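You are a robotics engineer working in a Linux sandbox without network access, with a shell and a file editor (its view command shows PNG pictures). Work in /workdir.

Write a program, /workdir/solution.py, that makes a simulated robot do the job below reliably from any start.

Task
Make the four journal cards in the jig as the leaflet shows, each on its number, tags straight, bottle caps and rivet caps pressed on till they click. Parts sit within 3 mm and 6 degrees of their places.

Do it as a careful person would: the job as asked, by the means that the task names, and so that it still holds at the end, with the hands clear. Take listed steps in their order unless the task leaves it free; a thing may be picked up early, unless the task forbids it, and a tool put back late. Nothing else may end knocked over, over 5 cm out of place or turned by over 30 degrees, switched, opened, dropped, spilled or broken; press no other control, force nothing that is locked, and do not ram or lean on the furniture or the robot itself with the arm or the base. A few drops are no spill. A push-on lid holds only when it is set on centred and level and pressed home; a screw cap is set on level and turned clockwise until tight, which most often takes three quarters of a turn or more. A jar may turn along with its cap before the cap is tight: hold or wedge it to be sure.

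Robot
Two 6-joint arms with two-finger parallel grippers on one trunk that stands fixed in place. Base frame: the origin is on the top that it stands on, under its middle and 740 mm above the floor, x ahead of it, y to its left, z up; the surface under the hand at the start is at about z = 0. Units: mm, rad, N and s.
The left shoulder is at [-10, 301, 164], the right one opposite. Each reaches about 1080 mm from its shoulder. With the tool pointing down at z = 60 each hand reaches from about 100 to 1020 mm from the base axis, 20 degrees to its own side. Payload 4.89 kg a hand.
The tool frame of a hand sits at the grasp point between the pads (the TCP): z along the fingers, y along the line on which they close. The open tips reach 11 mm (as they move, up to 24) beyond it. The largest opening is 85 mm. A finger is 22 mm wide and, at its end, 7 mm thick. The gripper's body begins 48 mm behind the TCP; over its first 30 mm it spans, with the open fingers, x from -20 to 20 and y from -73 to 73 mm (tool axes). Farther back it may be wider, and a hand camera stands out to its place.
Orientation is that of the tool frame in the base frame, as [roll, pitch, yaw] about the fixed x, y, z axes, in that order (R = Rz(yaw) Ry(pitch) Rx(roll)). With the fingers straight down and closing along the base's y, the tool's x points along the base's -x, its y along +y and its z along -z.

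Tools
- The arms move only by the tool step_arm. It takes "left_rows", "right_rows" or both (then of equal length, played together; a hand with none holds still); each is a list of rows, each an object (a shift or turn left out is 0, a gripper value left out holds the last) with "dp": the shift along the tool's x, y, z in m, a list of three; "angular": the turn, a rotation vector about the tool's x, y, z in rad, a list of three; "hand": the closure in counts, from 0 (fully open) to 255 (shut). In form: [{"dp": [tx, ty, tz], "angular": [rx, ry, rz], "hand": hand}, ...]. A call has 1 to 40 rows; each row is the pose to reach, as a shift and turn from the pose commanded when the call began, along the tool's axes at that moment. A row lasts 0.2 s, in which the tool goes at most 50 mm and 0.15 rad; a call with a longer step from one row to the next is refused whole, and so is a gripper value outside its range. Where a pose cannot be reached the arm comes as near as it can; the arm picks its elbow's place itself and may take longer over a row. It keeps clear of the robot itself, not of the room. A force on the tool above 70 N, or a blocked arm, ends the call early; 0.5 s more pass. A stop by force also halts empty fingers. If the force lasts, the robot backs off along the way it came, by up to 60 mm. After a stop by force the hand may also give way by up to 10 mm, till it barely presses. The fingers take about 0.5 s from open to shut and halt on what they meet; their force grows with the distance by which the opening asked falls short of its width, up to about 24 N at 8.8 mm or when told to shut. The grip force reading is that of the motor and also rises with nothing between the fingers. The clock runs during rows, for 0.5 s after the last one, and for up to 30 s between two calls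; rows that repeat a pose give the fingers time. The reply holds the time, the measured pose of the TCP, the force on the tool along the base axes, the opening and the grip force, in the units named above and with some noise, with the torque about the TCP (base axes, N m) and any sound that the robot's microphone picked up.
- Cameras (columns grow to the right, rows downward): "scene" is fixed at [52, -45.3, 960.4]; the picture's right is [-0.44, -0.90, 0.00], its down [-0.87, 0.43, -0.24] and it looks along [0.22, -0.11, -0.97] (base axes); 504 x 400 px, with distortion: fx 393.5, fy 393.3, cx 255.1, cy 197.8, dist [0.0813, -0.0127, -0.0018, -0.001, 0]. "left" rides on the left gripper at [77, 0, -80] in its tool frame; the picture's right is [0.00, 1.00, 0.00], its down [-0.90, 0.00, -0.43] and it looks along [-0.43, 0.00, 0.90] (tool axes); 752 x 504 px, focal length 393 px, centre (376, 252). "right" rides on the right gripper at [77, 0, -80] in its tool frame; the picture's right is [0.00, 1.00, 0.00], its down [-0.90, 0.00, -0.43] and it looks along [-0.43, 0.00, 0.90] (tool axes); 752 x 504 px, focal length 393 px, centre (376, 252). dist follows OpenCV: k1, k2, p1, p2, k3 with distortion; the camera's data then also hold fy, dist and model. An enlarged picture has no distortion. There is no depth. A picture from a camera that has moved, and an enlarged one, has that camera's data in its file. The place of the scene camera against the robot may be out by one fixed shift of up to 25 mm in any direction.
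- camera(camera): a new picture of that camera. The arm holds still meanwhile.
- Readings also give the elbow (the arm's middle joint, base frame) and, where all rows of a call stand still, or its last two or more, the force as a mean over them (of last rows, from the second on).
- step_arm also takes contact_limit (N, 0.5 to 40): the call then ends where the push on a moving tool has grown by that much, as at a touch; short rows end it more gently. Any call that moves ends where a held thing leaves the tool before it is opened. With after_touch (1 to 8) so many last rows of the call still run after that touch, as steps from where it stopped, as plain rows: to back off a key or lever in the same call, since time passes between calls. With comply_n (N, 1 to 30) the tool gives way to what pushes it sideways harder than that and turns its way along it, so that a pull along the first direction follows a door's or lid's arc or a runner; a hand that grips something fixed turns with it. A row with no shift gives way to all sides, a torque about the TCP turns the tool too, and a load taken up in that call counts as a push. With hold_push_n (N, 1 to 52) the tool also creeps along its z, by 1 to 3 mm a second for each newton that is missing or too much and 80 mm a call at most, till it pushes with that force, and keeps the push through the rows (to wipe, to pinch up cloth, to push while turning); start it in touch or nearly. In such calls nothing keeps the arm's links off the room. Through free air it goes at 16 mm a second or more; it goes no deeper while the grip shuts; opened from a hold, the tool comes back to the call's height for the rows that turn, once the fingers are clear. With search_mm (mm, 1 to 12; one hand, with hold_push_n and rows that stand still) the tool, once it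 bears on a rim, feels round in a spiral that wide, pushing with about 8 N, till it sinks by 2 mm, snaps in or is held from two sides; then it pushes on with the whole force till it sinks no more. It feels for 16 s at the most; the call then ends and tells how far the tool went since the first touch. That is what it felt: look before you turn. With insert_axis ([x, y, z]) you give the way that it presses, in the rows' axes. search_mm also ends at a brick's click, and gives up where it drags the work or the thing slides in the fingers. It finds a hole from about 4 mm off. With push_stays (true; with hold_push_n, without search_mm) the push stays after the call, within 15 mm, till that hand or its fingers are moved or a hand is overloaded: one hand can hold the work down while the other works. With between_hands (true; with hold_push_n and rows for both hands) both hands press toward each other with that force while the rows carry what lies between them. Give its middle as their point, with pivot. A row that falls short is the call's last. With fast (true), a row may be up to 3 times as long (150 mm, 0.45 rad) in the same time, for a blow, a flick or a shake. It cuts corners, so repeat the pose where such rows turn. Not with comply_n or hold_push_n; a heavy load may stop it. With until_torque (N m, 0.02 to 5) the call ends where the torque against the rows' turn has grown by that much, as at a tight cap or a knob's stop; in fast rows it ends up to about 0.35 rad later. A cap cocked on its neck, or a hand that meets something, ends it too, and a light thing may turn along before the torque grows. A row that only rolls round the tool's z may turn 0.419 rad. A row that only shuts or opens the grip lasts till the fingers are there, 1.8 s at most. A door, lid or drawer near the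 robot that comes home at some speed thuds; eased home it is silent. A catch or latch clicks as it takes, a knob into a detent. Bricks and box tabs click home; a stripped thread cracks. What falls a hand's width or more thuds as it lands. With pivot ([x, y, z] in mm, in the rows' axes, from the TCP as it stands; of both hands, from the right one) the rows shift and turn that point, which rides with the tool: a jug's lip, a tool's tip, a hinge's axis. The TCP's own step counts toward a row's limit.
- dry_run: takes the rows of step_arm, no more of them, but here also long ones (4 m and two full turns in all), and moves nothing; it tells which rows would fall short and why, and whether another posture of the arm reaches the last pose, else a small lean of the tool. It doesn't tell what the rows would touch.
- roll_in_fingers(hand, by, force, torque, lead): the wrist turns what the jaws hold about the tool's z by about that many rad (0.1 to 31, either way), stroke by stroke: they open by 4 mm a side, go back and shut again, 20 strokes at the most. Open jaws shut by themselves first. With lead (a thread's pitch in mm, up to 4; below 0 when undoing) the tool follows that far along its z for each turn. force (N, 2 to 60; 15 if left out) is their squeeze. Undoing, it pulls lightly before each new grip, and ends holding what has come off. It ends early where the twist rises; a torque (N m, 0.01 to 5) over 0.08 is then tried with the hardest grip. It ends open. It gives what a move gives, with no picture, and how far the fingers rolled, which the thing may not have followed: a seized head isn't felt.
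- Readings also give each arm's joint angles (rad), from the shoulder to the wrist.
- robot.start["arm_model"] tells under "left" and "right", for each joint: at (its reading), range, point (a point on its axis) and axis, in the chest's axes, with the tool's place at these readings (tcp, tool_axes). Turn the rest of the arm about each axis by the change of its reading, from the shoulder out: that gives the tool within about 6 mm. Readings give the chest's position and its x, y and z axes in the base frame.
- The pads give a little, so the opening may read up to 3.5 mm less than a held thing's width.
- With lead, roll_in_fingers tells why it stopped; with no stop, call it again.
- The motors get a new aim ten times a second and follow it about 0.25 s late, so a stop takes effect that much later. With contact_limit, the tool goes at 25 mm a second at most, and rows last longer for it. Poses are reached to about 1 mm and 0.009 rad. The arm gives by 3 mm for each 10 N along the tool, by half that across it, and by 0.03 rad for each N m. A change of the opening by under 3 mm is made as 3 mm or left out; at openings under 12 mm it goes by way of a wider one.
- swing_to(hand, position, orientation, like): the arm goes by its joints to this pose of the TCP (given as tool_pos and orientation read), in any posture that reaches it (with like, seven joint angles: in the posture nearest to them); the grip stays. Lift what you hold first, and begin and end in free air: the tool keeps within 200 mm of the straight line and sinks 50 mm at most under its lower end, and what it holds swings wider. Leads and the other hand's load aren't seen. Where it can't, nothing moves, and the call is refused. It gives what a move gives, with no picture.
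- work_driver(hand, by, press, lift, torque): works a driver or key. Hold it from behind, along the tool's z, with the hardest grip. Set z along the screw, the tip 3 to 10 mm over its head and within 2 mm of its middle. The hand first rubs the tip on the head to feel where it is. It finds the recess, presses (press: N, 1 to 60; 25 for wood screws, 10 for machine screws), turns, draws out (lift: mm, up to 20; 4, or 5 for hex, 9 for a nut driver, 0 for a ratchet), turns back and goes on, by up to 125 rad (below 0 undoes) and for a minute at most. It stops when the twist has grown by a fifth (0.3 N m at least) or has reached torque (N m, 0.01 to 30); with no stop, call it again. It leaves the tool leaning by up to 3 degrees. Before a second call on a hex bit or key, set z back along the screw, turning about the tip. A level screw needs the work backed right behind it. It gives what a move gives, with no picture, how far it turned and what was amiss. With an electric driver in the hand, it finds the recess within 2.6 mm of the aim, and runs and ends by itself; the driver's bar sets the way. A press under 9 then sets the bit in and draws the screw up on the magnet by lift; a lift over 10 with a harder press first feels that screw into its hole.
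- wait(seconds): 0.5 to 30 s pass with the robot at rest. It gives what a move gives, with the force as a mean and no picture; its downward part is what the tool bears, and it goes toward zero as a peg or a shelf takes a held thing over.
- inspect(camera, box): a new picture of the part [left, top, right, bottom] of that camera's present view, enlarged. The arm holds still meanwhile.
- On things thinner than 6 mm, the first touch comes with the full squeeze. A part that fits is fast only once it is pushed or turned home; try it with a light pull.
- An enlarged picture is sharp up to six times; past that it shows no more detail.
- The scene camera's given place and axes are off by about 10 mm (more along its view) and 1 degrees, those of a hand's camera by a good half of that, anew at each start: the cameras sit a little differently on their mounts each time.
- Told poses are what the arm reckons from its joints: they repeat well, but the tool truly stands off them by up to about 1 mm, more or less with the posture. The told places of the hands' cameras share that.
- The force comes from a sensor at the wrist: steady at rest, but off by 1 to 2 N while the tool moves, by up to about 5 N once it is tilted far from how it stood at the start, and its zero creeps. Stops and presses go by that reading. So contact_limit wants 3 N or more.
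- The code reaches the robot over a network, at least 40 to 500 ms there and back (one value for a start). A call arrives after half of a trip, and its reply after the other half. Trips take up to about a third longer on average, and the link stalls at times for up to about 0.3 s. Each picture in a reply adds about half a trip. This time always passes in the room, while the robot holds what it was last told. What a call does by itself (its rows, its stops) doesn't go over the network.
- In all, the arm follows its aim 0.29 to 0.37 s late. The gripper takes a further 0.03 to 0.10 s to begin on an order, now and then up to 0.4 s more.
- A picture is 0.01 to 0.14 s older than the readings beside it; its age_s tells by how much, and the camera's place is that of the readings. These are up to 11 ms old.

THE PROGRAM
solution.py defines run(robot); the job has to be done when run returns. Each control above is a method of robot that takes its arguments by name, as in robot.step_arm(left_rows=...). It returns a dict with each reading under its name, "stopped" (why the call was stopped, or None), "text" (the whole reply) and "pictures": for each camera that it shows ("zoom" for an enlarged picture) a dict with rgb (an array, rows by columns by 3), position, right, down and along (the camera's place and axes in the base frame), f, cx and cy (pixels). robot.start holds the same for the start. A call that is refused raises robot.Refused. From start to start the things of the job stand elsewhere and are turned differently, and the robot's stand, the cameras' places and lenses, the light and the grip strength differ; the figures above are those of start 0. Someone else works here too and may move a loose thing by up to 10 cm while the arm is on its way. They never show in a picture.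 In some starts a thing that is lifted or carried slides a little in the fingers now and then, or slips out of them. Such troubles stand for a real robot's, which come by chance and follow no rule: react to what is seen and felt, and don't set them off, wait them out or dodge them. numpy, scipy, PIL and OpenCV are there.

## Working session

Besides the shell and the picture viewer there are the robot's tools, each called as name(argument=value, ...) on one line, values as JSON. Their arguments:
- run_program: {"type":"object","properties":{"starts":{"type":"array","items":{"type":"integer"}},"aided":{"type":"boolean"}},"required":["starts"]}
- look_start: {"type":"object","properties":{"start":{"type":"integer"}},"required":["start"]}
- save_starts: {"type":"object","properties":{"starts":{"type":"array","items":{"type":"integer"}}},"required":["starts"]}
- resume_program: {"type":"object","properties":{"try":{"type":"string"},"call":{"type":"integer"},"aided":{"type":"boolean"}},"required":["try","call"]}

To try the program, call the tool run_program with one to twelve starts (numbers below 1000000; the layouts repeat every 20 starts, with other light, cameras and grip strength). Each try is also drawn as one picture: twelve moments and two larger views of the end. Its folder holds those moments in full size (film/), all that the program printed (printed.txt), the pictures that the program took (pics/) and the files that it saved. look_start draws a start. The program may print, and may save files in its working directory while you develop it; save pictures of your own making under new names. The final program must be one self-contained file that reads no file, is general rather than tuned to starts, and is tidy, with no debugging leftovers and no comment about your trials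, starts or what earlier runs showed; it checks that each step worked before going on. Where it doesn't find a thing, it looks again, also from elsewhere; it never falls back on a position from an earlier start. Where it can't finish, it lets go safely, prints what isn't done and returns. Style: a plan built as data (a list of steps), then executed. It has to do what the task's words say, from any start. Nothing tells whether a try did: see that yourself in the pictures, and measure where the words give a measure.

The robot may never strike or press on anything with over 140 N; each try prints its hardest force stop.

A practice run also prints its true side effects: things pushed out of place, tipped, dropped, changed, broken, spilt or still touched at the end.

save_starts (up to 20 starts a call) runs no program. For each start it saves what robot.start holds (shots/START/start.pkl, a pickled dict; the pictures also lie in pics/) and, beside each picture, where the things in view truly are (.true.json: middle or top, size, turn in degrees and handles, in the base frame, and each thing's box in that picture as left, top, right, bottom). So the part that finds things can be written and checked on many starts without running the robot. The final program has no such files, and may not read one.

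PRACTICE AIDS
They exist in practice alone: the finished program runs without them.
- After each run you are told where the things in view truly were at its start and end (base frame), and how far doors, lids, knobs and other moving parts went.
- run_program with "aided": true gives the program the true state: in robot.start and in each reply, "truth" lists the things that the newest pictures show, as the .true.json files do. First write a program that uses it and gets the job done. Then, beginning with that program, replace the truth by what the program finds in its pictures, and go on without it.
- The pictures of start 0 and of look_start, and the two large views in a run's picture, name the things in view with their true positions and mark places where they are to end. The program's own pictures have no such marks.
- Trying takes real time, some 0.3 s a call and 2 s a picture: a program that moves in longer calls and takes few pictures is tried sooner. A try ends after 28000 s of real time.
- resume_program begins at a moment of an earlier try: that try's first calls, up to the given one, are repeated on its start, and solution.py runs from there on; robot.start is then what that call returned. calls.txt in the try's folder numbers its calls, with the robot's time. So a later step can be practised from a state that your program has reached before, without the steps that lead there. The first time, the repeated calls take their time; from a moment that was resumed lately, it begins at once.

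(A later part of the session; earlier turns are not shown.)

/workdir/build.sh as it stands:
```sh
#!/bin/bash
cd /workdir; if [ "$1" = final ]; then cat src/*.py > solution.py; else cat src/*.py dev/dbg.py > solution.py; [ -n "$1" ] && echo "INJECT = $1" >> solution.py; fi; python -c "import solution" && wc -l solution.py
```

```bash
cd /workdir && ./build.sh "{'card': .3, 'daisy': .2, 'bottle cap': .2, 'tag': .2, 'rivet cap': .1}" && cat dev/sum.py dev/endck.py
```

```text
2192 solution.py
import sys,glob,re
for r in sorted(glob.glob(f'/workdir/runs/{sys.argv[1]}_*')):
    L=open(r+'/log.txt').read().split('\n'); print(r.split('/')[-1])
    steps=[]; cur=None
    for l in L:
        m=re.match(r'\[(\d+) (\d+)s\] (.*)',l)
        if not m: continue
        n,t,x=int(m[1]),int(m[2]),m[3].strip()
        if x.startswith('== FAILED'): cur and cur['ev'].append('**'+x[3:70]); continue
        if x.startswith('==') and not (x.startswith('== card') and 'review' in x and cur and not cur['name'].endswith('review') and 'rivet cap on card 9' not in cur['name']):
            cur=dict(name=x[3:],n=n,ev=[]); steps.append(cur)
        elif cur:
            cur['end']=n
            e=None
            if 'INJECTED' in x: e='INJ'
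            elif 'LANDED' in x: e=re.sub(r'.*?(\[.*?\]) yaw (\S+) tilt (\S+).*',r'\1t\3',x).replace('.0','').replace(' ','')
            elif 'TROUBLE' in x: e={'Dropped':'drop'}.get(x.split()[2], re.sub(r'the |rivet cap|bottle cap|daisy \w+|tag|card \d| on | their | way | to ','',x[18:].split('|')[0]).strip()[:22])
            elif 'dragged' in x: e='drag'
            elif 'landing' in x: e='relay'
            elif 'search failed' in x: e='nosearch'
            elif 'STOP' in x and 'left the' not in x: e=x[:40]
            if e and (not cur['ev'] or cur['ev'][-1]!=e): cur['ev'].append(e)
    for s in steps:
        if s['ev']: print(f"  {s['n']}-{s.get('end')} {s['name']}:", '; '.join(s['ev'])[:int(sys.argv[2]) if len(sys.argv)>2 else 230])
import sys,glob,re,numpy as np
for r in sorted(glob.glob(f'/workdir/runs/{sys.argv[1]}_*')):
    T=[]
    for l in open(r+'/log.txt'):
        m=re.search(r'END (.*?) \[(.*?)\] yaw (\S+) tilt (\S+)',l)
        if m: T.append((m[1],np.array(eval(m[2])),float(m[3]),m[4]))
    jy=np.round((np.mean([p[1] for n,p,*_ in T if 'card' in n and 'number' in n])+60)/100)*100-60
    worst=0; wy=0; bad=[]
    for num,col,x,y in (('eight','yellow',381.5,55.3),('five','white',381.5,-54.7),('three','orange',289.5,55.3),('nine','pink',289.5,-54.7)):
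        for name,dx,dy,z,per in ((f'number {num}',0,0,26,360),(f'{col} daisy',0,20,25,30),('bottle cap',0,20,30,0),('tag',-15,-23,25,360),('rivet',-15,-11,31,0)):
            g=np.array([x+dx,jy+y+dy,z]); c=[t for t in T if name in t[0]]
            if not c: bad.append((num,name,'none')); continue
            t=min(c,key=lambda t:np.linalg.norm(t[1]-g)); d=np.linalg.norm((t[1]-g)[:2]); a=abs((t[2]+90+per/2)%per-per/2) if per else 0
            if d>20 and name in ("bottle cap","rivet"): continue
            worst=max(worst,d); wy=max(wy,a)
            if d>2.2 or a>4 or abs(t[1][2]-z)>0.5: bad.append((num,name,t[1],t[2]))
    print(r.split('/')[-1],len(T),f'worst {worst:.1f} mm {wy:.0f} deg',bad)
```

run_program(starts=[152,153,154,155,156,157,158,159,140,145,148,150], aided=true)

```text
start 152: the program ran to its end; ended at 2479 s after 889 calls; force stops 0; side effects: none; picture: runs/039_start152/film.png
truly, at the start (base frame, mm): number eight card middle [371.0, 137.0, 23.0], turned -90.0 degrees; yellow daisy middle [296.0, -358.0, 19.0], turned -87.0 degrees; wish tag middle [439.0, 126.0, 19.0], turned -90.0 degrees; number five card middle [285.0, 137.0, 23.0], turned -90.0 degrees; white daisy middle [432.0, -351.0, 19.0], turned -87.0 degrees; wish tag middle [439.0, 36.0, 19.0], turned -90.0 degrees; number three card middle [371.0, 25.0, 23.0], turned -90.0 degrees; orange daisy middle [228.0, -361.0, 19.0], turned -87.0 degrees; wish tag middle [489.0, 126.0, 19.0], turned -90.0 degrees; number nine card middle [285.0, 25.0, 23.0], turned -90.0 degrees; pink daisy middle [364.0, -354.0, 19.0], turned -87.0 degrees; wish tag middle [489.0, 36.0, 19.0], turned -90.0 degrees; navy bottle cap middle [231.0, -427.0, 19.0], turned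 -87.0 degrees; brass rivet cap middle [173.0, -199.0, 5.0], turned -7.0 degrees; navy bottle cap middle [299.0, -424.0, 19.0], turned -87.0 degrees; brass rivet cap middle [593.0, -434.0, 5.0], turned 72.0 degrees
truly, at the end (base frame, mm): number eight card middle [381.0, -104.0, 26.0], turned -90.0 degrees; yellow daisy middle [382.0, -84.0, 25.0], turned -91.0 degrees; wish tag middle [367.0, -237.0, 25.0], turned -90.0 degrees; number five card middle [382.0, -215.0, 26.0], turned -90.0 degrees; white daisy middle [381.0, -194.0, 25.0], turned -90.0 degrees; wish tag middle [417.0, -69.0, 21.0], turned -90.0 degrees; number three card middle [289.0, -104.0, 26.0], turned -90.0 degrees; orange daisy middle [290.0, -85.0, 25.0], turned -89.0 degrees; wish tag middle [275.0, -128.0, 25.0], turned -91.0 degrees; number nine card middle [289.0, -214.0, 26.0], turned -90.0 degrees; pink daisy middle [289.0, -193.0, 25.0], turned -90.0 degrees; wish tag middle [367.0, -127.0, 25.0], turned -90.0 degrees; navy bottle cap middle [289.0, -194.0, 30.0], turned -89.0 degrees; brass rivet cap middle [366.0, -115.0, 31.0], turned -94.0 degrees; navy bottle cap middle [289.0, -84.0, 30.0], turned -75.0 degrees; brass rivet cap middle [274.0, -115.0, 31.0], turned -109.0 degrees
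Mishap: bottle cap on card 8 (the bottle cap is not in the fingers).
Mishap: bottle cap on card 3 (the bottle cap is not in the fingers).
Mishap: bottle cap on card 3 (the bottle cap is not in the fingers).
Mishap: tag on card 8 (the tag is not in the fingers).
Mishap: tag on card 5 (the tag is not in the fingers).
Mishap: tag on card 3 (the tag does not go down into its place).
Mishap: card 3 (the card 3 did not settle in its place).
Mishap: rivet cap on card 8 (the fingers did not close squarely on the rivet cap).
Mishap: rivet cap on card 8 (the rivet cap is not where it was).
budget exceeded
troubles 25 real 3017

start 153: the program ran to its end; ended at 2928 s after 902 calls; force stops 0; side effects: jc tag five is still touched; picture: runs/039_start153/film.png
truly, at the start (base frame, mm): number eight card middle [343.0, -154.0, 23.0], turned -96.0 degrees; yellow daisy middle [276.0, -631.0, 19.0], turned -89.0 degrees; wish tag middle [410.0, -172.0, 19.0], turned -96.0 degrees; number five card middle [257.0, -145.0, 23.0], turned -96.0 degrees; white daisy middle [412.0, -627.0, 19.0], turned -89.0 degrees; number three card middle [332.0, -265.0, 23.0], turned -96.0 degrees; orange daisy middle [209.0, -632.0, 19.0], turned -89.0 degrees; wish tag middle [459.0, -177.0, 19.0], turned -96.0 degrees; number nine card middle [246.0, -256.0, 23.0], turned -96.0 degrees; pink daisy middle [344.0, -629.0, 19.0], turned -89.0 degrees; wish tag middle [450.0, -266.0, 19.0], turned -96.0 degrees; navy bottle cap middle [210.0, -698.0, 19.0], turned -89.0 degrees; brass rivet cap middle [411.0, -801.0, 5.0], turned -41.0 degrees; navy bottle cap middle [278.0, -697.0, 19.0], turned -89.0 degrees; brass rivet cap middle [318.0, -747.0, 14.0], turned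 31.0 degrees; navy bottle cap middle [346.0, -695.0, 19.0], turned -89.0 degrees
truly, at the end (base frame, mm): number eight card middle [381.0, -405.0, 26.0], turned -90.0 degrees; wish tag middle [410.0, -172.0, 19.0], turned -96.0 degrees; number five card middle [381.0, -514.0, 26.0], turned -90.0 degrees; wish tag middle [401.0, -261.0, 62.0], turned -97.0 degrees; number three card middle [346.0, -404.0, 29.0], turned -90.0 degrees; wish tag middle [459.0, -177.0, 19.0], turned -96.0 degrees; wish tag middle [450.0, -266.0, 19.0], turned -96.0 degrees; navy bottle cap middle [381.0, -494.0, 30.0], turned -88.0 degrees; card rest middle [343.0, -210.0, 9.0], turned -96.0 degrees; grooved side middle [418.0, -24.0, 66.0], turned -90.0 degrees; blue finial middle [330.0, -8.0, 17.0], turned -90.0 degrees; frame rest middle [350.0, 16.0, 11.0], turned -90.0 degrees; top bar middle [272.0, 16.0, 20.0], turned -90.0 degrees; blue finial middle [330.0, 40.0, 17.0], turned -90.0 degrees; grooved side middle [418.0, 56.0, 66.0], turned -90.0 degrees; card leaflet middle [614.0, -510.0, 133.0], turned -91.0 degrees
Mishap: card 3 (the card 3 is not in the fingers).
Mishap: card 3 (neither hand can get at the card 3).
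Mishap: card 3 (neither hand can get at the card 3).
Mishap: card 3 (neither hand can get at the card 3).
Mishap: card 3 (neither hand can get at the card 3).
Mishap: card 3 (neither hand can get at the card 3).
Mishap: card 3 (neither hand can get at the card 3).
Mishap: card 3 (neither hand can get at the card 3).
Mishap: card 9 (the card 9 is not in the fingers).
Mishap: card 3 (neither hand can get at the card 3).
Mishap: card 3 (neither hand can get at the card 3).
Mishap: card 3 (neither hand can get at the card 3).
Mishap: card 3 (neither hand can get at the card 3).
Mishap: card 3 (neither hand can get at the card 3).
Mishap: card 3 (neither hand can get at the card 3).
Mishap: card 3 (neither hand can get at the card 3).
Mishap: card 3 (neither hand can get at the card 3).
Mishap: card 3 (neither hand can get at the card 3).
Mishap: card 3 (neither hand can get at the card 3).
Mishap: card 3 (neither hand can get at the card 3).
Mishap: card 3 (neither hand can get at the card 3).
Mishap: card 3 (neither hand can get at the card 3).
Mishap: card 3 (neither hand can get at the card 3).
Mishap: card 3 (neither hand can get at the card 3).
Mishap: card 3 (neither hand can get at the card 3).
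budget exceeded
troubles 31 real 3001

start 154: the program ran to its end; ended at 1383 s after 673 calls; force stops 0; side effects: none; picture: runs/039_start154/film.png
truly, at the start (base frame, mm): number eight card middle [322.0, -150.0, 23.0], turned -92.0 degrees; yellow daisy middle [316.0, -637.0, 19.0], turned -90.0 degrees; wish tag middle [389.0, -163.0, 19.0], turned -92.0 degrees; number five card middle [236.0, -148.0, 23.0], turned -92.0 degrees; white daisy middle [452.0, -637.0, 19.0], turned -90.0 degrees; wish tag middle [387.0, -253.0, 19.0], turned -92.0 degrees; number three card middle [318.0, -262.0, 23.0], turned -92.0 degrees; orange daisy middle [248.0, -637.0, 19.0], turned -90.0 degrees; wish tag middle [439.0, -165.0, 19.0], turned -92.0 degrees; number nine card middle [232.0, -260.0, 23.0], turned -92.0 degrees; pink daisy middle [384.0, -637.0, 19.0], turned -90.0 degrees; wish tag middle [437.0, -255.0, 19.0], turned -92.0 degrees; navy bottle cap middle [248.0, -703.0, 19.0], turned -90.0 degrees; brass rivet cap middle [631.0, -759.0, 5.0], turned -12.0 degrees; navy bottle cap middle [316.0, -703.0, 19.0], turned -90.0 degrees; brass rivet cap middle [97.0, -611.0, 5.0], turned 71.0 degrees
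truly, at the end (base frame, mm): number eight card middle [382.0, -404.0, 26.0], turned -90.0 degrees; yellow daisy middle [381.0, -384.0, 25.0], turned -90.0 degrees; wish tag middle [274.0, -428.0, 25.0], turned -90.0 degrees; number five card middle [381.0, -514.0, 26.0], turned -90.0 degrees; white daisy middle [381.0, -494.0, 25.0], turned -90.0 degrees; wish tag middle [366.0, -427.0, 25.0], turned -90.0 degrees; number three card middle [290.0, -405.0, 26.0], turned -90.0 degrees; orange daisy middle [290.0, -385.0, 25.0], turned -89.0 degrees; wish tag middle [275.0, -538.0, 25.0], turned -90.0 degrees; number nine card middle [289.0, -515.0, 26.0], turned -90.0 degrees; pink daisy middle [290.0, -494.0, 25.0], turned -91.0 degrees; wish tag middle [366.0, -537.0, 25.0], turned -90.0 degrees; navy bottle cap middle [290.0, -385.0, 30.0], turned -89.0 degrees; brass rivet cap middle [274.0, -526.0, 31.0], turned -172.0 degrees; navy bottle cap middle [381.0, -494.0, 30.0], turned -91.0 degrees; brass rivet cap middle [367.0, -415.0, 31.0], turned 141.0 degrees
Mishap: bottle cap on card 8 (the bottle cap is not in the fingers).
Mishap: bottle cap on card 9 (the bottle cap is not in the fingers).
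Mishap: tag on card 5 (the tag is not in the fingers).
All four cards are made.
troubles 12 real 1228

start 155: the program ran to its end; ended at 1332 s after 692 calls; force stops 0; side effects: none; picture: runs/039_start155/film.png
truly, at the start (base frame, mm): number eight card middle [350.0, 156.0, 23.0], turned -91.0 degrees; yellow daisy middle [301.0, -323.0, 19.0], turned -92.0 degrees; wish tag middle [418.0, 144.0, 19.0], turned -91.0 degrees; number five card middle [264.0, 157.0, 23.0], turned -91.0 degrees; white daisy middle [437.0, -329.0, 19.0], turned -92.0 degrees; wish tag middle [416.0, 54.0, 19.0], turned -91.0 degrees; number three card middle [348.0, 44.0, 23.0], turned -91.0 degrees; orange daisy middle [233.0, -321.0, 19.0], turned -92.0 degrees; wish tag middle [468.0, 143.0, 19.0], turned -91.0 degrees; number nine card middle [262.0, 45.0, 23.0], turned -91.0 degrees; pink daisy middle [369.0, -326.0, 19.0], turned -92.0 degrees; wish tag middle [466.0, 53.0, 19.0], turned -91.0 degrees; navy bottle cap middle [231.0, -387.0, 19.0], turned -92.0 degrees; brass rivet cap middle [612.0, -435.0, 5.0], turned 159.0 degrees; navy bottle cap middle [299.0, -389.0, 19.0], turned -92.0 degrees; brass rivet cap middle [226.0, -210.0, 5.0], turned 42.0 degrees
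truly, at the end (base frame, mm): number eight card middle [382.0, -105.0, 26.0], turned -90.0 degrees; yellow daisy middle [382.0, -85.0, 25.0], turned -89.0 degrees; wish tag middle [275.0, -128.0, 25.0], turned -89.0 degrees; number five card middle [381.0, -214.0, 26.0], turned -90.0 degrees; white daisy middle [381.0, -194.0, 25.0], turned -90.0 degrees; wish tag middle [367.0, -127.0, 25.0], turned -90.0 degrees; number three card middle [290.0, -105.0, 26.0], turned -90.0 degrees; orange daisy middle [289.0, -85.0, 25.0], turned -90.0 degrees; wish tag middle [275.0, -238.0, 25.0], turned -90.0 degrees; number nine card middle [290.0, -215.0, 26.0], turned -90.0 degrees; pink daisy middle [290.0, -195.0, 25.0], turned -90.0 degrees; wish tag middle [366.0, -237.0, 25.0], turned -90.0 degrees; navy bottle cap middle [290.0, -195.0, 30.0], turned -90.0 degrees; brass rivet cap middle [275.0, -226.0, 31.0], turned -89.0 degrees; navy bottle cap middle [290.0, -85.0, 30.0], turned -88.0 degrees; brass rivet cap middle [367.0, -116.0, 31.0], turned -49.0 degrees
Mishap: card 9 (the card 9 is not in the fingers).
Mishap: tag on card 8 (the tag is not in the fingers).
Mishap: rivet cap on card 5 (the rivet cap sits askew in the fingers).
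Mishap: rivet cap on card 9 (the rivet cap is not where it was).
All four cards are made.
troubles 10 real 1308

start 156: the program ran to its end; ended at 1047 s after 617 calls; force stops 0; side effects: none; picture: runs/039_start156/film.png
truly, at the start (base frame, mm): number eight card middle [355.0, 161.0, 23.0], turned -93.0 degrees; yellow daisy middle [280.0, -354.0, 19.0], turned -81.0 degrees; wish tag middle [422.0, 146.0, 19.0], turned -93.0 degrees; number five card middle [269.0, 165.0, 23.0], turned -93.0 degrees; white daisy middle [415.0, -333.0, 19.0], turned -81.0 degrees; wish tag middle [417.0, 56.0, 19.0], turned -93.0 degrees; number three card middle [349.0, 49.0, 23.0], turned -93.0 degrees; orange daisy middle [213.0, -364.0, 19.0], turned -81.0 degrees; wish tag middle [472.0, 144.0, 19.0], turned -93.0 degrees; number nine card middle [263.0, 54.0, 23.0], turned -93.0 degrees; pink daisy middle [347.0, -343.0, 19.0], turned -81.0 degrees; wish tag middle [467.0, 54.0, 19.0], turned -93.0 degrees; navy bottle cap middle [223.0, -429.0, 19.0], turned -81.0 degrees; brass rivet cap middle [169.0, -149.0, 5.0], turned -61.0 degrees; navy bottle cap middle [290.0, -419.0, 19.0], turned -81.0 degrees; brass rivet cap middle [492.0, -325.0, 5.0], turned 111.0 degrees
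truly, at the end (base frame, mm): number eight card middle [381.0, -104.0, 26.0], turned -90.0 degrees; yellow daisy middle [381.0, -85.0, 25.0], turned -91.0 degrees; wish tag middle [274.0, -127.0, 25.0], turned -91.0 degrees; number five card middle [382.0, -215.0, 26.0], turned -90.0 degrees; white daisy middle [381.0, -195.0, 25.0], turned -90.0 degrees; wish tag middle [366.0, -127.0, 25.0], turned -90.0 degrees; number three card middle [289.0, -104.0, 26.0], turned -90.0 degrees; orange daisy middle [290.0, -84.0, 25.0], turned -60.0 degrees; wish tag middle [274.0, -238.0, 25.0], turned -91.0 degrees; number nine card middle [290.0, -215.0, 26.0], turned -90.0 degrees; pink daisy middle [289.0, -195.0, 25.0], turned -90.0 degrees; wish tag middle [366.0, -238.0, 25.0], turned -90.0 degrees; navy bottle cap middle [290.0, -195.0, 30.0], turned -89.0 degrees; brass rivet cap middle [274.0, -115.0, 31.0], turned -149.0 degrees; navy bottle cap middle [289.0, -84.0, 30.0], turned -85.0 degrees; brass rivet cap middle [275.0, -226.0, 31.0], turned 21.0 degrees
Mishap: card 8 (the card 8 is not in the fingers).
Mishap: daisy on card 8 (the daisy yellow is not in the fingers).
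All four cards are made.
troubles 8 real 840

start 157: the program ran to its end; ended at 1509 s after 706 calls; force stops 0; side effects: none; picture: runs/039_start157/film.png
truly, at the start (base frame, mm): number eight card middle [342.0, 156.0, 23.0], turned -91.0 degrees; yellow daisy middle [316.0, -337.0, 19.0], turned -90.0 degrees; wish tag middle [409.0, 144.0, 19.0], turned -91.0 degrees; number five card middle [256.0, 157.0, 23.0], turned -91.0 degrees; white daisy middle [452.0, -337.0, 19.0], turned -90.0 degrees; wish tag middle [408.0, 54.0, 19.0], turned -91.0 degrees; number three card middle [340.0, 44.0, 23.0], turned -91.0 degrees; orange daisy middle [248.0, -337.0, 19.0], turned -90.0 degrees; wish tag middle [459.0, 143.0, 19.0], turned -91.0 degrees; number nine card middle [254.0, 45.0, 23.0], turned -91.0 degrees; pink daisy middle [384.0, -337.0, 19.0], turned -90.0 degrees; wish tag middle [458.0, 53.0, 19.0], turned -91.0 degrees; navy bottle cap middle [248.0, -403.0, 19.0], turned -90.0 degrees; brass rivet cap middle [463.0, -218.0, 5.0], turned 99.0 degrees; navy bottle cap middle [316.0, -403.0, 19.0], turned -90.0 degrees; brass rivet cap middle [191.0, -171.0, 5.0], turned -12.0 degrees
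truly, at the end (base frame, mm): number eight card middle [381.0, -104.0, 26.0], turned -90.0 degrees; yellow daisy middle [382.0, -84.0, 25.0], turned -89.0 degrees; wish tag middle [274.0, -127.0, 25.0], turned -90.0 degrees; number five card middle [382.0, -215.0, 26.0], turned -90.0 degrees; white daisy middle [382.0, -195.0, 25.0], turned -90.0 degrees; wish tag middle [367.0, -127.0, 25.0], turned -90.0 degrees; number three card middle [289.0, -105.0, 26.0], turned -90.0 degrees; orange daisy middle [289.0, -85.0, 25.0], turned -96.0 degrees; wish tag middle [274.0, -237.0, 25.0], turned -91.0 degrees; number nine card middle [289.0, -214.0, 26.0], turned -90.0 degrees; pink daisy middle [289.0, -193.0, 25.0], turned -89.0 degrees; wish tag middle [366.0, -238.0, 25.0], turned -91.0 degrees; navy bottle cap middle [289.0, -85.0, 30.0], turned -167.0 degrees; brass rivet cap middle [366.0, -115.0, 31.0], turned 6.0 degrees; navy bottle cap middle [381.0, -195.0, 32.0], turned -90.0 degrees; brass rivet cap middle [367.0, -226.0, 31.0], turned -97.0 degrees
Mishap: card 8 (the card 8 is not in the fingers).
Mishap: daisy on card 3 (the daisy orange is not in the fingers).
Mishap: bottle cap on card 5 (the bottle cap is not in the fingers).
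Mishap: bottle cap on card 3 (the bottle cap is not in the fingers).
Mishap: tag on card 9 (the tag is not in the fingers).
Mishap: tag on card 9 (the tag is not in the fingers).
Mishap: tag on card 9 (the tag is not in the fingers).
All four cards are made.
troubles 28 real 1447

start 158: the program ran to its end; ended at 1684 s after 749 calls; force stops 0; side effects: none; picture: runs/039_start158/film.png
truly, at the start (base frame, mm): number eight card middle [368.0, 151.0, 23.0], turned -92.0 degrees; yellow daisy middle [316.0, -337.0, 19.0], turned -90.0 degrees; wish tag middle [436.0, 137.0, 19.0], turned -92.0 degrees; number five card middle [282.0, 153.0, 23.0], turned -92.0 degrees; white daisy middle [452.0, -337.0, 19.0], turned -90.0 degrees; wish tag middle [433.0, 47.0, 19.0], turned -92.0 degrees; number three card middle [364.0, 39.0, 23.0], turned -92.0 degrees; orange daisy middle [248.0, -337.0, 19.0], turned -90.0 degrees; wish tag middle [486.0, 136.0, 19.0], turned -92.0 degrees; number nine card middle [278.0, 41.0, 23.0], turned -92.0 degrees; pink daisy middle [384.0, -337.0, 19.0], turned -90.0 degrees; wish tag middle [483.0, 46.0, 19.0], turned -92.0 degrees; navy bottle cap middle [248.0, -403.0, 19.0], turned -90.0 degrees; brass rivet cap middle [285.0, -454.0, 14.0], turned 28.0 degrees; navy bottle cap middle [316.0, -403.0, 19.0], turned -90.0 degrees; brass rivet cap middle [454.0, -507.0, 5.0], turned 173.0 degrees
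truly, at the end (base frame, mm): number eight card middle [381.0, -105.0, 26.0], turned -90.0 degrees; yellow daisy middle [381.0, -85.0, 25.0], turned -90.0 degrees; wish tag middle [273.0, -127.0, 25.0], turned -92.0 degrees; number five card middle [381.0, -215.0, 26.0], turned -90.0 degrees; white daisy middle [381.0, -194.0, 25.0], turned -91.0 degrees; wish tag middle [367.0, -128.0, 25.0], turned -90.0 degrees; number three card middle [289.0, -104.0, 26.0], turned -90.0 degrees; orange daisy middle [289.0, -84.0, 25.0], turned -91.0 degrees; wish tag middle [275.0, -237.0, 25.0], turned -89.0 degrees; number nine card middle [290.0, -214.0, 26.0], turned -90.0 degrees; pink daisy middle [289.0, -194.0, 25.0], turned -90.0 degrees; wish tag middle [365.0, -238.0, 25.0], turned -90.0 degrees; navy bottle cap middle [289.0, -84.0, 30.0], turned -88.0 degrees; brass rivet cap middle [274.0, -115.0, 31.0], turned -67.0 degrees; navy bottle cap middle [381.0, -195.0, 30.0], turned -89.0 degrees; brass rivet cap middle [275.0, -225.0, 31.0], turned -55.0 degrees
Mishap: card 3 (the card 3 is not in the fingers).
Mishap: daisy on card 5 (the daisy white is not in the fingers).
Mishap: tag on card 8 (the tag is not in the fingers).
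Mishap: rivet cap on card 5 (the rivet cap is not in the fingers).
Mishap: rivet cap on card 5 (the fingers did not close squarely on the rivet cap).
All four cards are made.
troubles 17 real 1497

start 159: the program ran to its end; ended at 1770 s after 814 calls; force stops 0; side effects: none; picture: runs/039_start159/film.png
truly, at the start (base frame, mm): number eight card middle [338.0, 146.0, 23.0], turned -93.0 degrees; yellow daisy middle [322.0, -346.0, 19.0], turned -91.0 degrees; wish tag middle [406.0, 132.0, 19.0], turned -93.0 degrees; number five card middle [252.0, 150.0, 23.0], turned -93.0 degrees; white daisy middle [458.0, -348.0, 19.0], turned -91.0 degrees; wish tag middle [402.0, 42.0, 19.0], turned -93.0 degrees; number three card middle [333.0, 35.0, 23.0], turned -93.0 degrees; orange daisy middle [254.0, -345.0, 19.0], turned -91.0 degrees; wish tag middle [456.0, 130.0, 19.0], turned -93.0 degrees; number nine card middle [247.0, 38.0, 23.0], turned -93.0 degrees; pink daisy middle [390.0, -347.0, 19.0], turned -91.0 degrees; wish tag middle [452.0, 40.0, 19.0], turned -93.0 degrees; navy bottle cap middle [253.0, -411.0, 19.0], turned -91.0 degrees; brass rivet cap middle [147.0, -124.0, 5.0], turned -132.0 degrees; navy bottle cap middle [321.0, -412.0, 19.0], turned -91.0 degrees; brass rivet cap middle [478.0, -476.0, 14.0], turned -137.0 degrees
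truly, at the end (base frame, mm): number eight card middle [382.0, -105.0, 26.0], turned -90.0 degrees; yellow daisy middle [382.0, -85.0, 25.0], turned -90.0 degrees; wish tag middle [273.0, -127.0, 25.0], turned -90.0 degrees; number five card middle [381.0, -214.0, 26.0], turned -90.0 degrees; white daisy middle [382.0, -194.0, 25.0], turned -89.0 degrees; wish tag middle [367.0, -128.0, 25.0], turned -90.0 degrees; number three card middle [289.0, -104.0, 26.0], turned -90.0 degrees; orange daisy middle [288.0, -84.0, 25.0], turned -90.0 degrees; wish tag middle [274.0, -238.0, 25.0], turned -91.0 degrees; number nine card middle [289.0, -214.0, 26.0], turned -90.0 degrees; pink daisy middle [290.0, -194.0, 25.0], turned -90.0 degrees; wish tag middle [366.0, -237.0, 25.0], turned -91.0 degrees; navy bottle cap middle [289.0, -84.0, 30.0], turned -87.0 degrees; brass rivet cap middle [367.0, -116.0, 31.0], turned 133.0 degrees; navy bottle cap middle [382.0, -194.0, 30.0], turned -90.0 degrees; brass rivet cap middle [274.0, -115.0, 31.0], turned -68.0 degrees
Mishap: bottle cap on card 9 (the bottle cap is not in the fingers).
Mishap: tag on card 8 (the tag is not in the fingers).
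Mishap: tag on card 5 (the tag is not in the fingers).
Mishap: tag on card 5 (the tag looks different each time).
Mishap: tag on card 5 (the fingers did not close squarely on the tag).
Mishap: tag on card 5 (the fingers did not close squarely on the tag).
Mishap: rivet cap on card 9 (the fingers did not close squarely on the rivet cap).
Mishap: rivet cap on card 9 (the rivet cap is not where it was).
Not done: rivet cap on card 9 (the rivet cap cannot be found).
troubles 20 real 1991

start 140: the program ran to its end; ended at 2000 s after 840 calls; force stops 0; side effects: none; picture: runs/039_start140/film.png
truly, at the start (base frame, mm): number eight card middle [284.0, 146.0, 23.0], turned -83.0 degrees; yellow daisy middle [316.0, -337.0, 19.0], turned -90.0 degrees; wish tag middle [353.0, 143.0, 19.0], turned -83.0 degrees; number five card middle [198.0, 136.0, 23.0], turned -83.0 degrees; white daisy middle [452.0, -337.0, 19.0], turned -90.0 degrees; wish tag middle [363.0, 54.0, 19.0], turned -83.0 degrees; number three card middle [297.0, 35.0, 23.0], turned -83.0 degrees; orange daisy middle [248.0, -337.0, 19.0], turned -90.0 degrees; wish tag middle [402.0, 149.0, 19.0], turned -83.0 degrees; number nine card middle [211.0, 25.0, 23.0], turned -83.0 degrees; pink daisy middle [384.0, -337.0, 19.0], turned -90.0 degrees; wish tag middle [413.0, 60.0, 19.0], turned -83.0 degrees; navy bottle cap middle [248.0, -403.0, 19.0], turned -90.0 degrees; brass rivet cap middle [285.0, -440.0, 14.0], turned -152.0 degrees; navy bottle cap middle [316.0, -403.0, 19.0], turned -90.0 degrees; brass rivet cap middle [290.0, -507.0, 5.0], turned -166.0 degrees
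truly, at the end (base frame, mm): number eight card middle [382.0, -105.0, 26.0], turned -90.0 degrees; yellow daisy middle [381.0, -84.0, 25.0], turned -90.0 degrees; wish tag middle [274.0, -126.0, 25.0], turned -90.0 degrees; number five card middle [382.0, -215.0, 26.0], turned -90.0 degrees; white daisy middle [382.0, -196.0, 25.0], turned -90.0 degrees; wish tag middle [366.0, -128.0, 25.0], turned -90.0 degrees; number three card middle [289.0, -104.0, 26.0], turned -90.0 degrees; orange daisy middle [289.0, -84.0, 25.0], turned -90.0 degrees; wish tag middle [275.0, -237.0, 25.0], turned -91.0 degrees; number nine card middle [289.0, -214.0, 26.0], turned -90.0 degrees; pink daisy middle [289.0, -194.0, 25.0], turned -91.0 degrees; wish tag middle [367.0, -238.0, 25.0], turned -91.0 degrees; navy bottle cap middle [289.0, -84.0, 30.0], turned 172.0 degrees; brass rivet cap middle [274.0, -115.0, 31.0], turned 115.0 degrees; navy bottle cap middle [382.0, -195.0, 30.0], turned -91.0 degrees; brass rivet cap middle [274.0, -225.0, 31.0], turned 101.0 degrees
Mishap: card 5 (the card 5 is not in the fingers).
Mishap: card 5 (neither hand can get at the card 5).
Mishap: card 5 (the fingers did not close squarely on the card 5).
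Mishap: card 3 (the card 3 is not in the fingers).
Mishap: daisy on card 3 (the daisy orange is not in the fingers).
Mishap: bottle cap on card 8 (the bottle cap is not in the fingers).
Mishap: bottle cap on card 8 (the bottle cap looks different each time).
Mishap: bottle cap on card 8 (the fingers did not close squarely on the bottle cap).
Mishap: bottle cap on card 8 (the bottle cap is not where it was).
Mishap: bottle cap on card 3 (the bottle cap is not in the fingers).
Mishap: tag on card 5 (the tag is not in the fingers).
All four cards are made.
troubles 29 real 1730

start 145: the program ran to its end; ended at 1394 s after 656 calls; force stops 0; side effects: jc rivet three on the floor; picture: runs/039_start145/film.png
truly, at the start (base frame, mm): number eight card middle [312.0, -45.0, 23.0], turned -96.0 degrees; yellow daisy middle [325.0, -563.0, 19.0], turned -85.0 degrees; wish tag middle [378.0, -63.0, 19.0], turned -96.0 degrees; number five card middle [226.0, -37.0, 23.0], turned -96.0 degrees; white daisy middle [460.0, -551.0, 19.0], turned -85.0 degrees; wish tag middle [369.0, -153.0, 19.0], turned -96.0 degrees; number three card middle [301.0, -157.0, 23.0], turned -96.0 degrees; orange daisy middle [257.0, -569.0, 19.0], turned -85.0 degrees; wish tag middle [428.0, -68.0, 19.0], turned -96.0 degrees; number nine card middle [215.0, -148.0, 23.0], turned -96.0 degrees; pink daisy middle [392.0, -557.0, 19.0], turned -85.0 degrees; wish tag middle [419.0, -158.0, 19.0], turned -96.0 degrees; navy bottle cap middle [263.0, -635.0, 19.0], turned -85.0 degrees; brass rivet cap middle [420.0, -671.0, 14.0], turned -95.0 degrees; navy bottle cap middle [330.0, -629.0, 19.0], turned -85.0 degrees; brass rivet cap middle [147.0, -638.0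, 5.0], turned -38.0 degrees
truly, at the end (base frame, mm): number eight card middle [381.0, -304.0, 26.0], turned -90.0 degrees; yellow daisy middle [382.0, -284.0, 25.0], turned -90.0 degrees; wish tag middle [274.0, -328.0, 25.0], turned -89.0 degrees; number five card middle [382.0, -414.0, 26.0], turned -90.0 degrees; white daisy middle [382.0, -395.0, 25.0], turned -90.0 degrees; wish tag middle [367.0, -327.0, 25.0], turned -89.0 degrees; number three card middle [289.0, -305.0, 26.0], turned -90.0 degrees; orange daisy middle [290.0, -285.0, 25.0], turned -91.0 degrees; wish tag middle [274.0, -438.0, 25.0], turned -90.0 degrees; number nine card middle [289.0, -415.0, 26.0], turned -90.0 degrees; pink daisy middle [290.0, -395.0, 25.0], turned -89.0 degrees; wish tag middle [366.0, -438.0, 25.0], turned -90.0 degrees; navy bottle cap middle [289.0, -395.0, 30.0], turned -91.0 degrees; brass rivet cap middle [367.0, -425.0, 31.0], turned 175.0 degrees; navy bottle cap middle [289.0, -285.0, 30.0], turned -92.0 degrees; brass rivet cap middle [274.0, -316.0, 31.0], turned 72.0 degrees
Mishap: card 3 (the card 3 is not in the fingers).
Mishap: card 3 (the card 3 is not in the fingers).
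Mishap: rivet cap on card 9 (the rivet cap is not in the fingers).
Not done: rivet cap on card 9 (the rivet cap cannot be found).
troubles 13 real 1317

start 148: the program ran to its end; ended at 1408 s after 731 calls; force stops 0; side effects: none; picture: runs/039_start148/film.png
truly, at the start (base frame, mm): yellow daisy middle [235.0, -652.0, 19.0], turned -96.0 degrees; wish tag middle [381.0, -160.0, 19.0], turned -94.0 degrees; number five card middle [228.0, -138.0, 23.0], turned -94.0 degrees; white daisy middle [370.0, -667.0, 19.0], turned -96.0 degrees; wish tag middle [374.0, -250.0, 19.0], turned -94.0 degrees; number three card middle [306.0, -256.0, 23.0], turned -94.0 degrees; orange daisy middle [167.0, -645.0, 19.0], turned -96.0 degrees; wish tag middle [431.0, -164.0, 19.0], turned -94.0 degrees; number nine card middle [220.0, -250.0, 23.0], turned -94.0 degrees; pink daisy middle [302.0, -660.0, 19.0], turned -96.0 degrees; wish tag middle [424.0, -254.0, 19.0], turned -94.0 degrees; navy bottle cap middle [160.0, -711.0, 19.0], turned -96.0 degrees; brass rivet cap middle [212.0, -425.0, 5.0], turned -17.0 degrees; navy bottle cap middle [227.0, -718.0, 19.0], turned -96.0 degrees; brass rivet cap middle [442.0, -665.0, 5.0], turned -108.0 degrees; navy bottle cap middle [295.0, -725.0, 19.0], turned -96.0 degrees
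truly, at the end (base frame, mm): number eight card middle [382.0, -405.0, 26.0], turned -90.0 degrees; yellow daisy middle [381.0, -385.0, 25.0], turned -90.0 degrees; wish tag middle [274.0, -428.0, 25.0], turned -90.0 degrees; number five card middle [381.0, -514.0, 26.0], turned -90.0 degrees; white daisy middle [381.0, -494.0, 25.0], turned -90.0 degrees; wish tag middle [367.0, -428.0, 25.0], turned -88.0 degrees; number three card middle [290.0, -405.0, 26.0], turned -90.0 degrees; orange daisy middle [290.0, -385.0, 25.0], turned -90.0 degrees; wish tag middle [274.0, -537.0, 25.0], turned -90.0 degrees; number nine card middle [289.0, -514.0, 26.0], turned -90.0 degrees; pink daisy middle [289.0, -494.0, 25.0], turned -90.0 degrees; wish tag middle [367.0, -537.0, 25.0], turned -90.0 degrees; navy bottle cap middle [289.0, -494.0, 30.0], turned 132.0 degrees; brass rivet cap middle [275.0, -416.0, 31.0], turned 15.0 degrees; navy bottle cap middle [290.0, -385.0, 30.0], turned 179.0 degrees; brass rivet cap middle [274.0, -525.0, 31.0], turned 162.0 degrees
Mishap: card 5 (the card 5 is not in the fingers).
Mishap: bottle cap on card 8 (the bottle cap is not in the fingers).
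Mishap: bottle cap on card 3 (the bottle cap is not in the fingers).
Mishap: bottle cap on card 9 (the bottle cap is not in the fingers).
Mishap: tag on card 5 (the tag is not in the fingers).
Mishap: rivet cap on card 3 (the left arm does not reach down there).
All four cards are made.
troubles 21 real 1419

start 150: the program ran to its end; ended at 2214 s after 896 calls; force stops 0; side effects: none; picture: runs/039_start150/film.png
truly, at the start (base frame, mm): number eight card middle [337.0, -139.0, 23.0], turned -91.0 degrees; yellow daisy middle [316.0, -637.0, 19.0], turned -90.0 degrees; wish tag middle [405.0, -152.0, 19.0], turned -91.0 degrees; number five card middle [251.0, -138.0, 23.0], turned -91.0 degrees; white daisy middle [452.0, -637.0, 19.0], turned -90.0 degrees; wish tag middle [403.0, -242.0, 19.0], turned -91.0 degrees; number three card middle [334.0, -251.0, 23.0], turned -91.0 degrees; orange daisy middle [248.0, -637.0, 19.0], turned -90.0 degrees; wish tag middle [455.0, -153.0, 19.0], turned -91.0 degrees; number nine card middle [249.0, -250.0, 23.0], turned -91.0 degrees; pink daisy middle [384.0, -637.0, 19.0], turned -90.0 degrees; wish tag middle [453.0, -243.0, 19.0], turned -91.0 degrees; navy bottle cap middle [248.0, -703.0, 19.0], turned -90.0 degrees; brass rivet cap middle [495.0, -532.0, 5.0], turned 148.0 degrees; navy bottle cap middle [316.0, -703.0, 19.0], turned -90.0 degrees; brass rivet cap middle [423.0, -769.0, 14.0], turned 41.0 degrees
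truly, at the end (base frame, mm): number eight card middle [382.0, -404.0, 26.0], turned -90.0 degrees; yellow daisy middle [382.0, -383.0, 25.0], turned -91.0 degrees; wish tag middle [275.0, -428.0, 25.0], turned -90.0 degrees; number five card middle [381.0, -515.0, 26.0], turned -90.0 degrees; white daisy middle [381.0, -495.0, 25.0], turned -90.0 degrees; wish tag middle [366.0, -426.0, 25.0], turned -91.0 degrees; number three card middle [290.0, -405.0, 26.0], turned -90.0 degrees; orange daisy middle [290.0, -385.0, 25.0], turned -90.0 degrees; wish tag middle [274.0, -537.0, 25.0], turned -90.0 degrees; number nine card middle [289.0, -514.0, 26.0], turned -90.0 degrees; pink daisy middle [289.0, -495.0, 25.0], turned -90.0 degrees; wish tag middle [367.0, -538.0, 25.0], turned -90.0 degrees; navy bottle cap middle [289.0, -460.0, 22.0], turned -108.0 degrees; brass rivet cap middle [367.0, -415.0, 31.0], turned 62.0 degrees; navy bottle cap middle [381.0, -495.0, 30.0], turned -89.0 degrees; brass rivet cap middle [366.0, -526.0, 31.0], turned -45.0 degrees
Mishap: card 3 (the card 3 is not in the fingers).
Mishap: card 9 (the card 9 is not in the fingers).
Mishap: daisy on card 3 (the daisy orange is not in the fingers).
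Mishap: daisy on card 3 (the fingers did not close squarely on the daisy orange).
Mishap: bottle cap on card 3 (the bottle cap is not in the fingers).
Mishap: bottle cap on card 3 (the bottle cap is not where it was).
Mishap: bottle cap on card 3 (neither hand can get at the bottle cap).
Mishap: bottle cap on card 9 (neither hand can get at the bottle cap).
Mishap: bottle cap on card 9 (neither hand can get at the bottle cap).
Mishap: bottle cap on card 9 (neither hand can get at the bottle cap).
Mishap: bottle cap on card 9 (neither hand can get at the bottle cap).
Mishap: bottle cap on card 9 (neither hand can get at the bottle cap).
Mishap: bottle cap on card 9 (neither hand can get at the bottle cap).
Mishap: bottle cap on card 9 (neither hand can get at the bottle cap).
Mishap: bottle cap on card 9 (neither hand can get at the bottle cap).
Mishap: bottle cap on card 9 (neither hand can get at the bottle cap).
Mishap: bottle cap on card 9 (neither hand can get at the bottle cap).
Mishap: bottle cap on card 9 (neither hand can get at the bottle cap).
Mishap: bottle cap on card 9 (neither hand can get at the bottle cap).
Mishap: bottle cap on card 9 (neither hand can get at the bottle cap).
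Mishap: bottle cap on card 9 (neither hand can get at the bottle cap).
Mishap: bottle cap on card 9 (neither hand can get at the bottle cap).
Mishap: bottle cap on card 9 (neither hand can get at the bottle cap).
Mishap: bottle cap on card 9 (neither hand can get at the bottle cap).
Mishap: bottle cap on card 9 (neither hand can get at the bottle cap).
Mishap: bottle cap on card 9 (neither hand can get at the bottle cap).
Mishap: bottle cap on card 9 (neither hand can get at the bottle cap).
Mishap: bottle cap on card 9 (neither hand can get at the bottle cap).
Mishap: bottle cap on card 9 (neither hand can get at the bottle cap).
Mishap: bottle cap on card 9 (neither hand can get at the bottle cap).
Mishap: bottle cap on card 9 (neither hand can get at the bottle cap).
Mishap: tag on card 8 (the tag is not in the fingers).
Mishap: rivet cap on card 5 (the rivet cap is not where it was).
Mishap: rivet cap on card 9 (the right arm has no free way).
Not done: bottle cap on card 9 (neither hand can get at the bottle cap).
troubles 49 real 2048
```

```bash
cd /workdir && python dev/endck.py 039 | cut -c1-250; awk '/== bottle cap on card 5/,/== bottle cap on card 3/' runs/039_start157/log.txt | grep -v "is not in the fingers" | cut -c1-230
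```

```text
039_start140 16 worst 1.8 mm 1 deg []
039_start145 16 worst 0.9 mm 1 deg []
039_start148 16 worst 0.9 mm 2 deg []
039_start150 16 worst 1.8 mm 1 deg []
039_start152 0 worst 0.0 mm 0 deg [('eight', 'number eight', 'none'), ('eight', 'yellow daisy', 'none'), ('eight', 'bottle cap', 'none'), ('eight', 'tag', 'none'), ('eight', 'rivet', 'none'), ('five', 'number five', 'none'), ('five', 'white daisy', '
039_start153 0 worst 0.0 mm 0 deg [('eight', 'number eight', 'none'), ('eight', 'yellow daisy', 'none'), ('eight', 'bottle cap', 'none'), ('eight', 'tag', 'none'), ('eight', 'rivet', 'none'), ('five', 'number five', 'none'), ('five', 'white daisy', '
039_start154 16 worst 0.9 mm 1 deg []
039_start155 16 worst 0.9 mm 1 deg []
039_start156 16 worst 0.9 mm 1 deg []
039_start157 16 worst 1.8 mm 6 deg [('five', 'bottle cap', array([ 381., -195.,   32.]), -90.0), ('three', 'orange daisy', array([289., -85.,  25.]), -96.0)]
039_start158 16 worst 1.7 mm 2 deg []
039_start159 16 worst 1.7 mm 1 deg []
[264 523s] == bottle cap on card 5 
[264 523s]   choose left cost -2.4 lean 0 cam down yaw 90 depth -1.8 at 0 open 39  direct [ 316.99 -402.66   15.  ] cpu 0.1
[268 529s]   locate True bottle cap [ 316.92 -403.16   15.  ] yaw -90.0 tilt 0.0 was [ 316.99 -402.66   15.  ] shares [0.83, 0.81, 0.81] 13 shots [80, 81]  TRUE navy bottle cap [316.0, -403.0, 19.0] yaw -90.0 tilt 0
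[271 536s]   feel 4 False settled [ 0.28 -0.34  0.21] 2 end [ 0.28 -0.24 -0.19] z 36.6 F [0.1 0.7 0. ]
[272 537s]   pinched gap 29.6
[277 544s]   base card 5 [ 382.4  -213.77   20.  ] yaw -89.6 tilt 0.0 moved [ 0.27 -0.65  0.  ] share 1.0 shots [82, 83]
[277 544s]   gauge d_tool [-0.72  1.04 -0.02] rot [-4.37 -1.49  0.16] shares [0.71, 0.9, 0.93] shot 83 carried [ 382.86 -194.08   60.61] yaw -90.2 tilt 4.6  TRUE navy bottle cap [382.0, -193.0, 65.0] yaw -90.0 tilt 5
[281 548s]    INJECTED drop of bottle cap at [381.4, -193.3, 57.3] snap
[284 558s] == card 5 review
[286 562s]    LANDED navy bottle cap [381.0, -195.0, 32.0] yaw -90.0 tilt 0 [28.0, 36.0]
[289 566s]   locate True card 5 [ 381.6  -214.17   20.  ] yaw -90.1 tilt 0.0 was [ 382.4  -213.77   20.  ] shares [0.9, 0.89, 0.89] 3 shots [84, 85]  TRUE number five card [382.0, -214.0, 26.0] yaw -90.0 tilt 0
[289 566s]   seated True [ 0.44 -0.34  0.  ] yaw -0.1 tilt 0.0 share 0.9 shot 85  TRUE number five card [382.0, -214.0, 26.0] yaw -90.0 tilt 0
[295 584s]   locate True bottle cap [ 381.98 -194.43   26.  ] yaw 0.2 tilt 0.0 was [ 380.9  -194.88   26.  ] shares [0.81, 0.77, 0.77] 25 shots [87, 88]  TRUE navy bottle cap [381.0, -195.0, 32.0] yaw -90.0 tilt 0
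[295 584s]   search found bottle cap [ 381.98 -194.43   26.  ] yaw 0.2 tilt 0.0  TRUE navy bottle cap [381.0, -195.0, 32.0] yaw -90.0 tilt 0 shot 88
[295 584s]   seated True [ 0.26  0.37 -0.  ] yaw 90.3 tilt 0.0 share 0.81 shot 88  TRUE navy bottle cap [381.0, -195.0, 32.0] yaw -90.0 tilt 0
[295 584s]   seated True [ 0.26  0.37 -0.  ] yaw 90.3 tilt 0.0 share 0.81 shot 88  TRUE navy bottle cap [381.0, -195.0, 32.0] yaw -90.0 tilt 0
[298 592s]   feel 20 True settled [ 0.68 -0.33 -0.03] 1 end [ 0.58 -0.83 13.97] z 59.0 F [-0.7  1.4  2.4]
[299 594s] == bottle cap on card 3 
numpy/_core/fromnumeric.py:3860: RuntimeWarning: Mean of empty slice.
  return _methods._mean(a, axis=axis, dtype=dtype,
numpy/_core/_methods.py:144: RuntimeWarning: invalid value encountered in scalar divide
  ret = ret.dtype.type(ret / rcount)
```

```bash
cd /workdir && awk '/== rivet cap on card 9/,/FAILED/' runs/039_start159/log.txt | cut -c1-230 | head -30; grep "survey" runs/039_start159/log.txt; grep END runs/039_start159/log.txt | grep rivet
```

```text
[695 1446s] == rivet cap on card 9 
[699 1458s]   locate True rivet cap [ 599.05 -401.74   -0.  ] yaw -0.2 tilt 0.0 was [ 597.7  -399.31    4.  ] shares [0.88, 0.86, 0.45] 52 shots [180, 181]  TRUE brass rivet cap [367.0, -116.0, 31.0] yaw 133.0 tilt 0
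[699 1458s]   choose right cost 12.5 lean 12 cam down yaw 120 depth -0.0 at -3 open 21 grounded direct [ 599.05 -401.74   -0.  ] cpu 12.3
[706 1487s]   locate True rivet cap [ 599.72 -400.85   -0.  ] yaw -0.2 tilt 0.0 was [ 599.05 -401.74   -0.  ] shares [0.83, 0.83, 0.71] 52 shots [182, 183]  TRUE brass rivet cap [367.0, -116.0, 31.0] yaw 133.0 tilt 0
[712 1498s]   feel 4 True settled [-0.07  0.42 -0.26] 5 end [-0.01  0.07  3.95] z 26.0 F [-0.1  0.   0.9]
[715 1502s] !! TROUBLE Trouble the fingers did not close squarely on the rivet cap | gap 21.7 at [ 597.1 -396.4   26.1]
[716 1504s]   choose left cost 4.4 lean 35 cam down yaw 106 depth 13.2 at -4 open 0  HAUL [-80.   0.   0.] [ 599.72 -400.85   -0.  ] cpu 22.9
[723 1542s]   locate False rivet cap [ 599.72 -400.85   -0.  ] yaw -0.2 tilt 0.0 was [ 599.72 -400.85   -0.  ] shares [0.36, 0.33, 0.33] 332 shots [184, 185]  TRUE brass rivet cap [367.0, -116.0, 31.0] yaw 133.0 tilt 0
[723 1542s] !! TROUBLE Trouble the rivet cap is not where it was | gap 0.0 at [ 565.2 -397.9   81.4]
[725 1555s] !! TROUBLE Trouble there is no free view | gap 85.0 at [ 522.  -354.9  128.9]
[729 1564s] !! TROUBLE Trouble there is no free view | gap 85.0 at [ 508.9 -356.5  166.2]
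[777 1660s]   search failed
[777 1660s] !! TROUBLE Missing the rivet cap cannot be found | gap 85.0 at [301.5 110.4 306.8]
[777 1660s] == FAILED rivet cap on card 9 the rivet cap cannot be found
[60 111s] survey [4, 4, 4, 4, 4] [[478.0, -480.0], [598.0, -399.0], [509.0, -418.0], [148.0, -125.0]]
[814 1770s] END brass rivet cap [367.0, -116.0, 31.0] yaw 133.0 tilt 0 [26.0, 36.0]
[814 1770s] END brass rivet cap [274.0, -115.0, 31.0] yaw -68.0 tilt 0 [26.0, 36.0]
```

```bash
cd /workdir && grep -B1 "feel 20" runs/039_start157/log.txt | grep -v "^--" | cut -c1-150; echo; grep -h "feel 2[08]\|feel 36" runs/03[679]_*/log.txt | awk '{for(i=1;i<=NF;i++) if($i=="z") print $4, $(i+1)}' | sort | uniq -c | awk '{printf "%s:%s x%s; ", $2,$3,$1}'; echo; grep -h -B3 "heard snap" runs/03[679]_*/log.txt | grep -c "" ; grep -h -A1 "heard snap" runs/03[679]_*/log.txt | grep -v "heard\|^--" | awk '{print $3,$4}' | sort | uniq -c
```

```text
[263 521s]    heard snap
[263 521s]   feel 20 True settled [-0.67 -0.18 -0.33] 1 end [ 0.33 -0.78 12.87] z 57.9 F [-0.3  0.1  2.2]
[295 584s]   seated True [ 0.26  0.37 -0.  ] yaw 90.3 tilt 0.0 share 0.81 shot 88  TRUE navy bottle cap [381.0, -195.0, 32.0] yaw -90.0 tilt 0
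[298 592s]   feel 20 True settled [ 0.68 -0.33 -0.03] 1 end [ 0.58 -0.83 13.97] z 59.0 F [-0.7  1.4  2.4]
[346 698s]    heard snap
[346 698s]   feel 20 True settled [ 0.1  -0.62 -0.63] 1 end [ 1.2   0.08 13.47] z 58.5 F [ 0.4 -1.   2. ]
[371 747s]    heard snap
[371 747s]   feel 20 True settled [-0.02 -0.4  -0.23] 1 end [ 0.28 -1.3  12.97] z 58.0 F [-0.2  0.9  2.2]
[573 1199s]    heard snap
[573 1199s]   feel 20 True settled [-0.08  0.66 -0.13] 1 end [-0.18 -0.24 12.87] z 59.9 F [-0.1  0.8  1.9]
[600 1256s]    heard snap
[600 1256s]   feel 20 True settled [-0.13 -0.24  0.47] 1 end [-0.03 -0.84 12.97] z 60.0 F [-0.5  1.3  1.9]
[633 1319s]    heard snap
[633 1319s]   feel 20 True settled [-0.43  0.26 -0.83] 1 end [ 0.07 -0.74 12.77] z 59.8 F [0.3 1.5 1.8]
[669 1393s]    heard snap
[669 1393s]   feel 20 True settled [ 0.17 -0.36 -0.33] 2 end [ 0.67 -0.56 13.37] z 60.4 F [-0.5 -0.2  1.4]

20:57.1 x1; 20:57.2 x2; 20:57.3 x4; 20:57.4 x3; 20:57.5 x7; 20:57.6 x8; 20:57.7 x11; 20:57.8 x20; 20:57.9 x17; 20:58.0 x23; 20:58.1 x8; 20:58.2 x16; 20:58.3 x2; 20:58.4 x1; 20:58.5 x3; 20:58.6 x4; 20:58.8 x2; 20:58.9 x1; 20:59.0 x2; 20:59.1 x3; 20:59.3 x5; 20:59.4 x3; 20:59.5 x2; 20:59.6 x8; 20:59.7 x10; 20:59.8 x14; 20:59.9 x20; 20:60.0 x24; 20:60.1 x15; 20:60.2 x10; 20:60.3 x1; 20:60.4 x2; 20:60.5 x3; 20:60.6 x5; 20:60.7 x2; 20:60.8 x1; 20:60.9 x1; 20:61.2 x1; 
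1319
      2 !! TROUBLE
      1 == card
    260 feel 20
      1 seated True
```

```bash
cd /workdir && for f in runs/03[4-9]_*/log.txt; do awk -v F=$f '/snap/{s=$0; n=NR; getline; if ($0 !~ /feel 20/) {print F; print "   " substr(s,1,110); print "   " substr($0,1,150)}}' $f; done 2>/dev/null | head -50
```

```text
runs/036_start114/log.txt
   [533 1105s]    heard snap
   [535 1107s]   seated True [ 0.05 -0.42  1.9 ] yaw 0.2 tilt 0.0 share 0.93 shot 137  TRUE brass rivet cap [631.0, -759.0, 5.0] yaw -12.0 tilt 0
runs/037_start130/log.txt
   [341 662s]    heard snap
   [341 662s] !! TROUBLE Dropped the bottle cap is not in the fingers | gap 20.7 at [ 379.8 -493.7   57.3]
runs/037_start133/log.txt
   [318 723s]    heard snap
   [319 725s] == card 5 review
runs/039_start148/log.txt
   [657 1236s]    heard snap
   [657 1236s] !! TROUBLE Trouble the left arm does not reach down there | gap 0.0 at [ 274.9 -415.9   58.9]
runs/039_start157/log.txt
   [281 548s]    INJECTED drop of bottle cap at [381.4, -193.3, 57.3] snap
   [282 554s] !! TROUBLE Dropped the bottle cap is not in the fingers | gap 25.2 at [ 381.5 -193.5   57.1]
```

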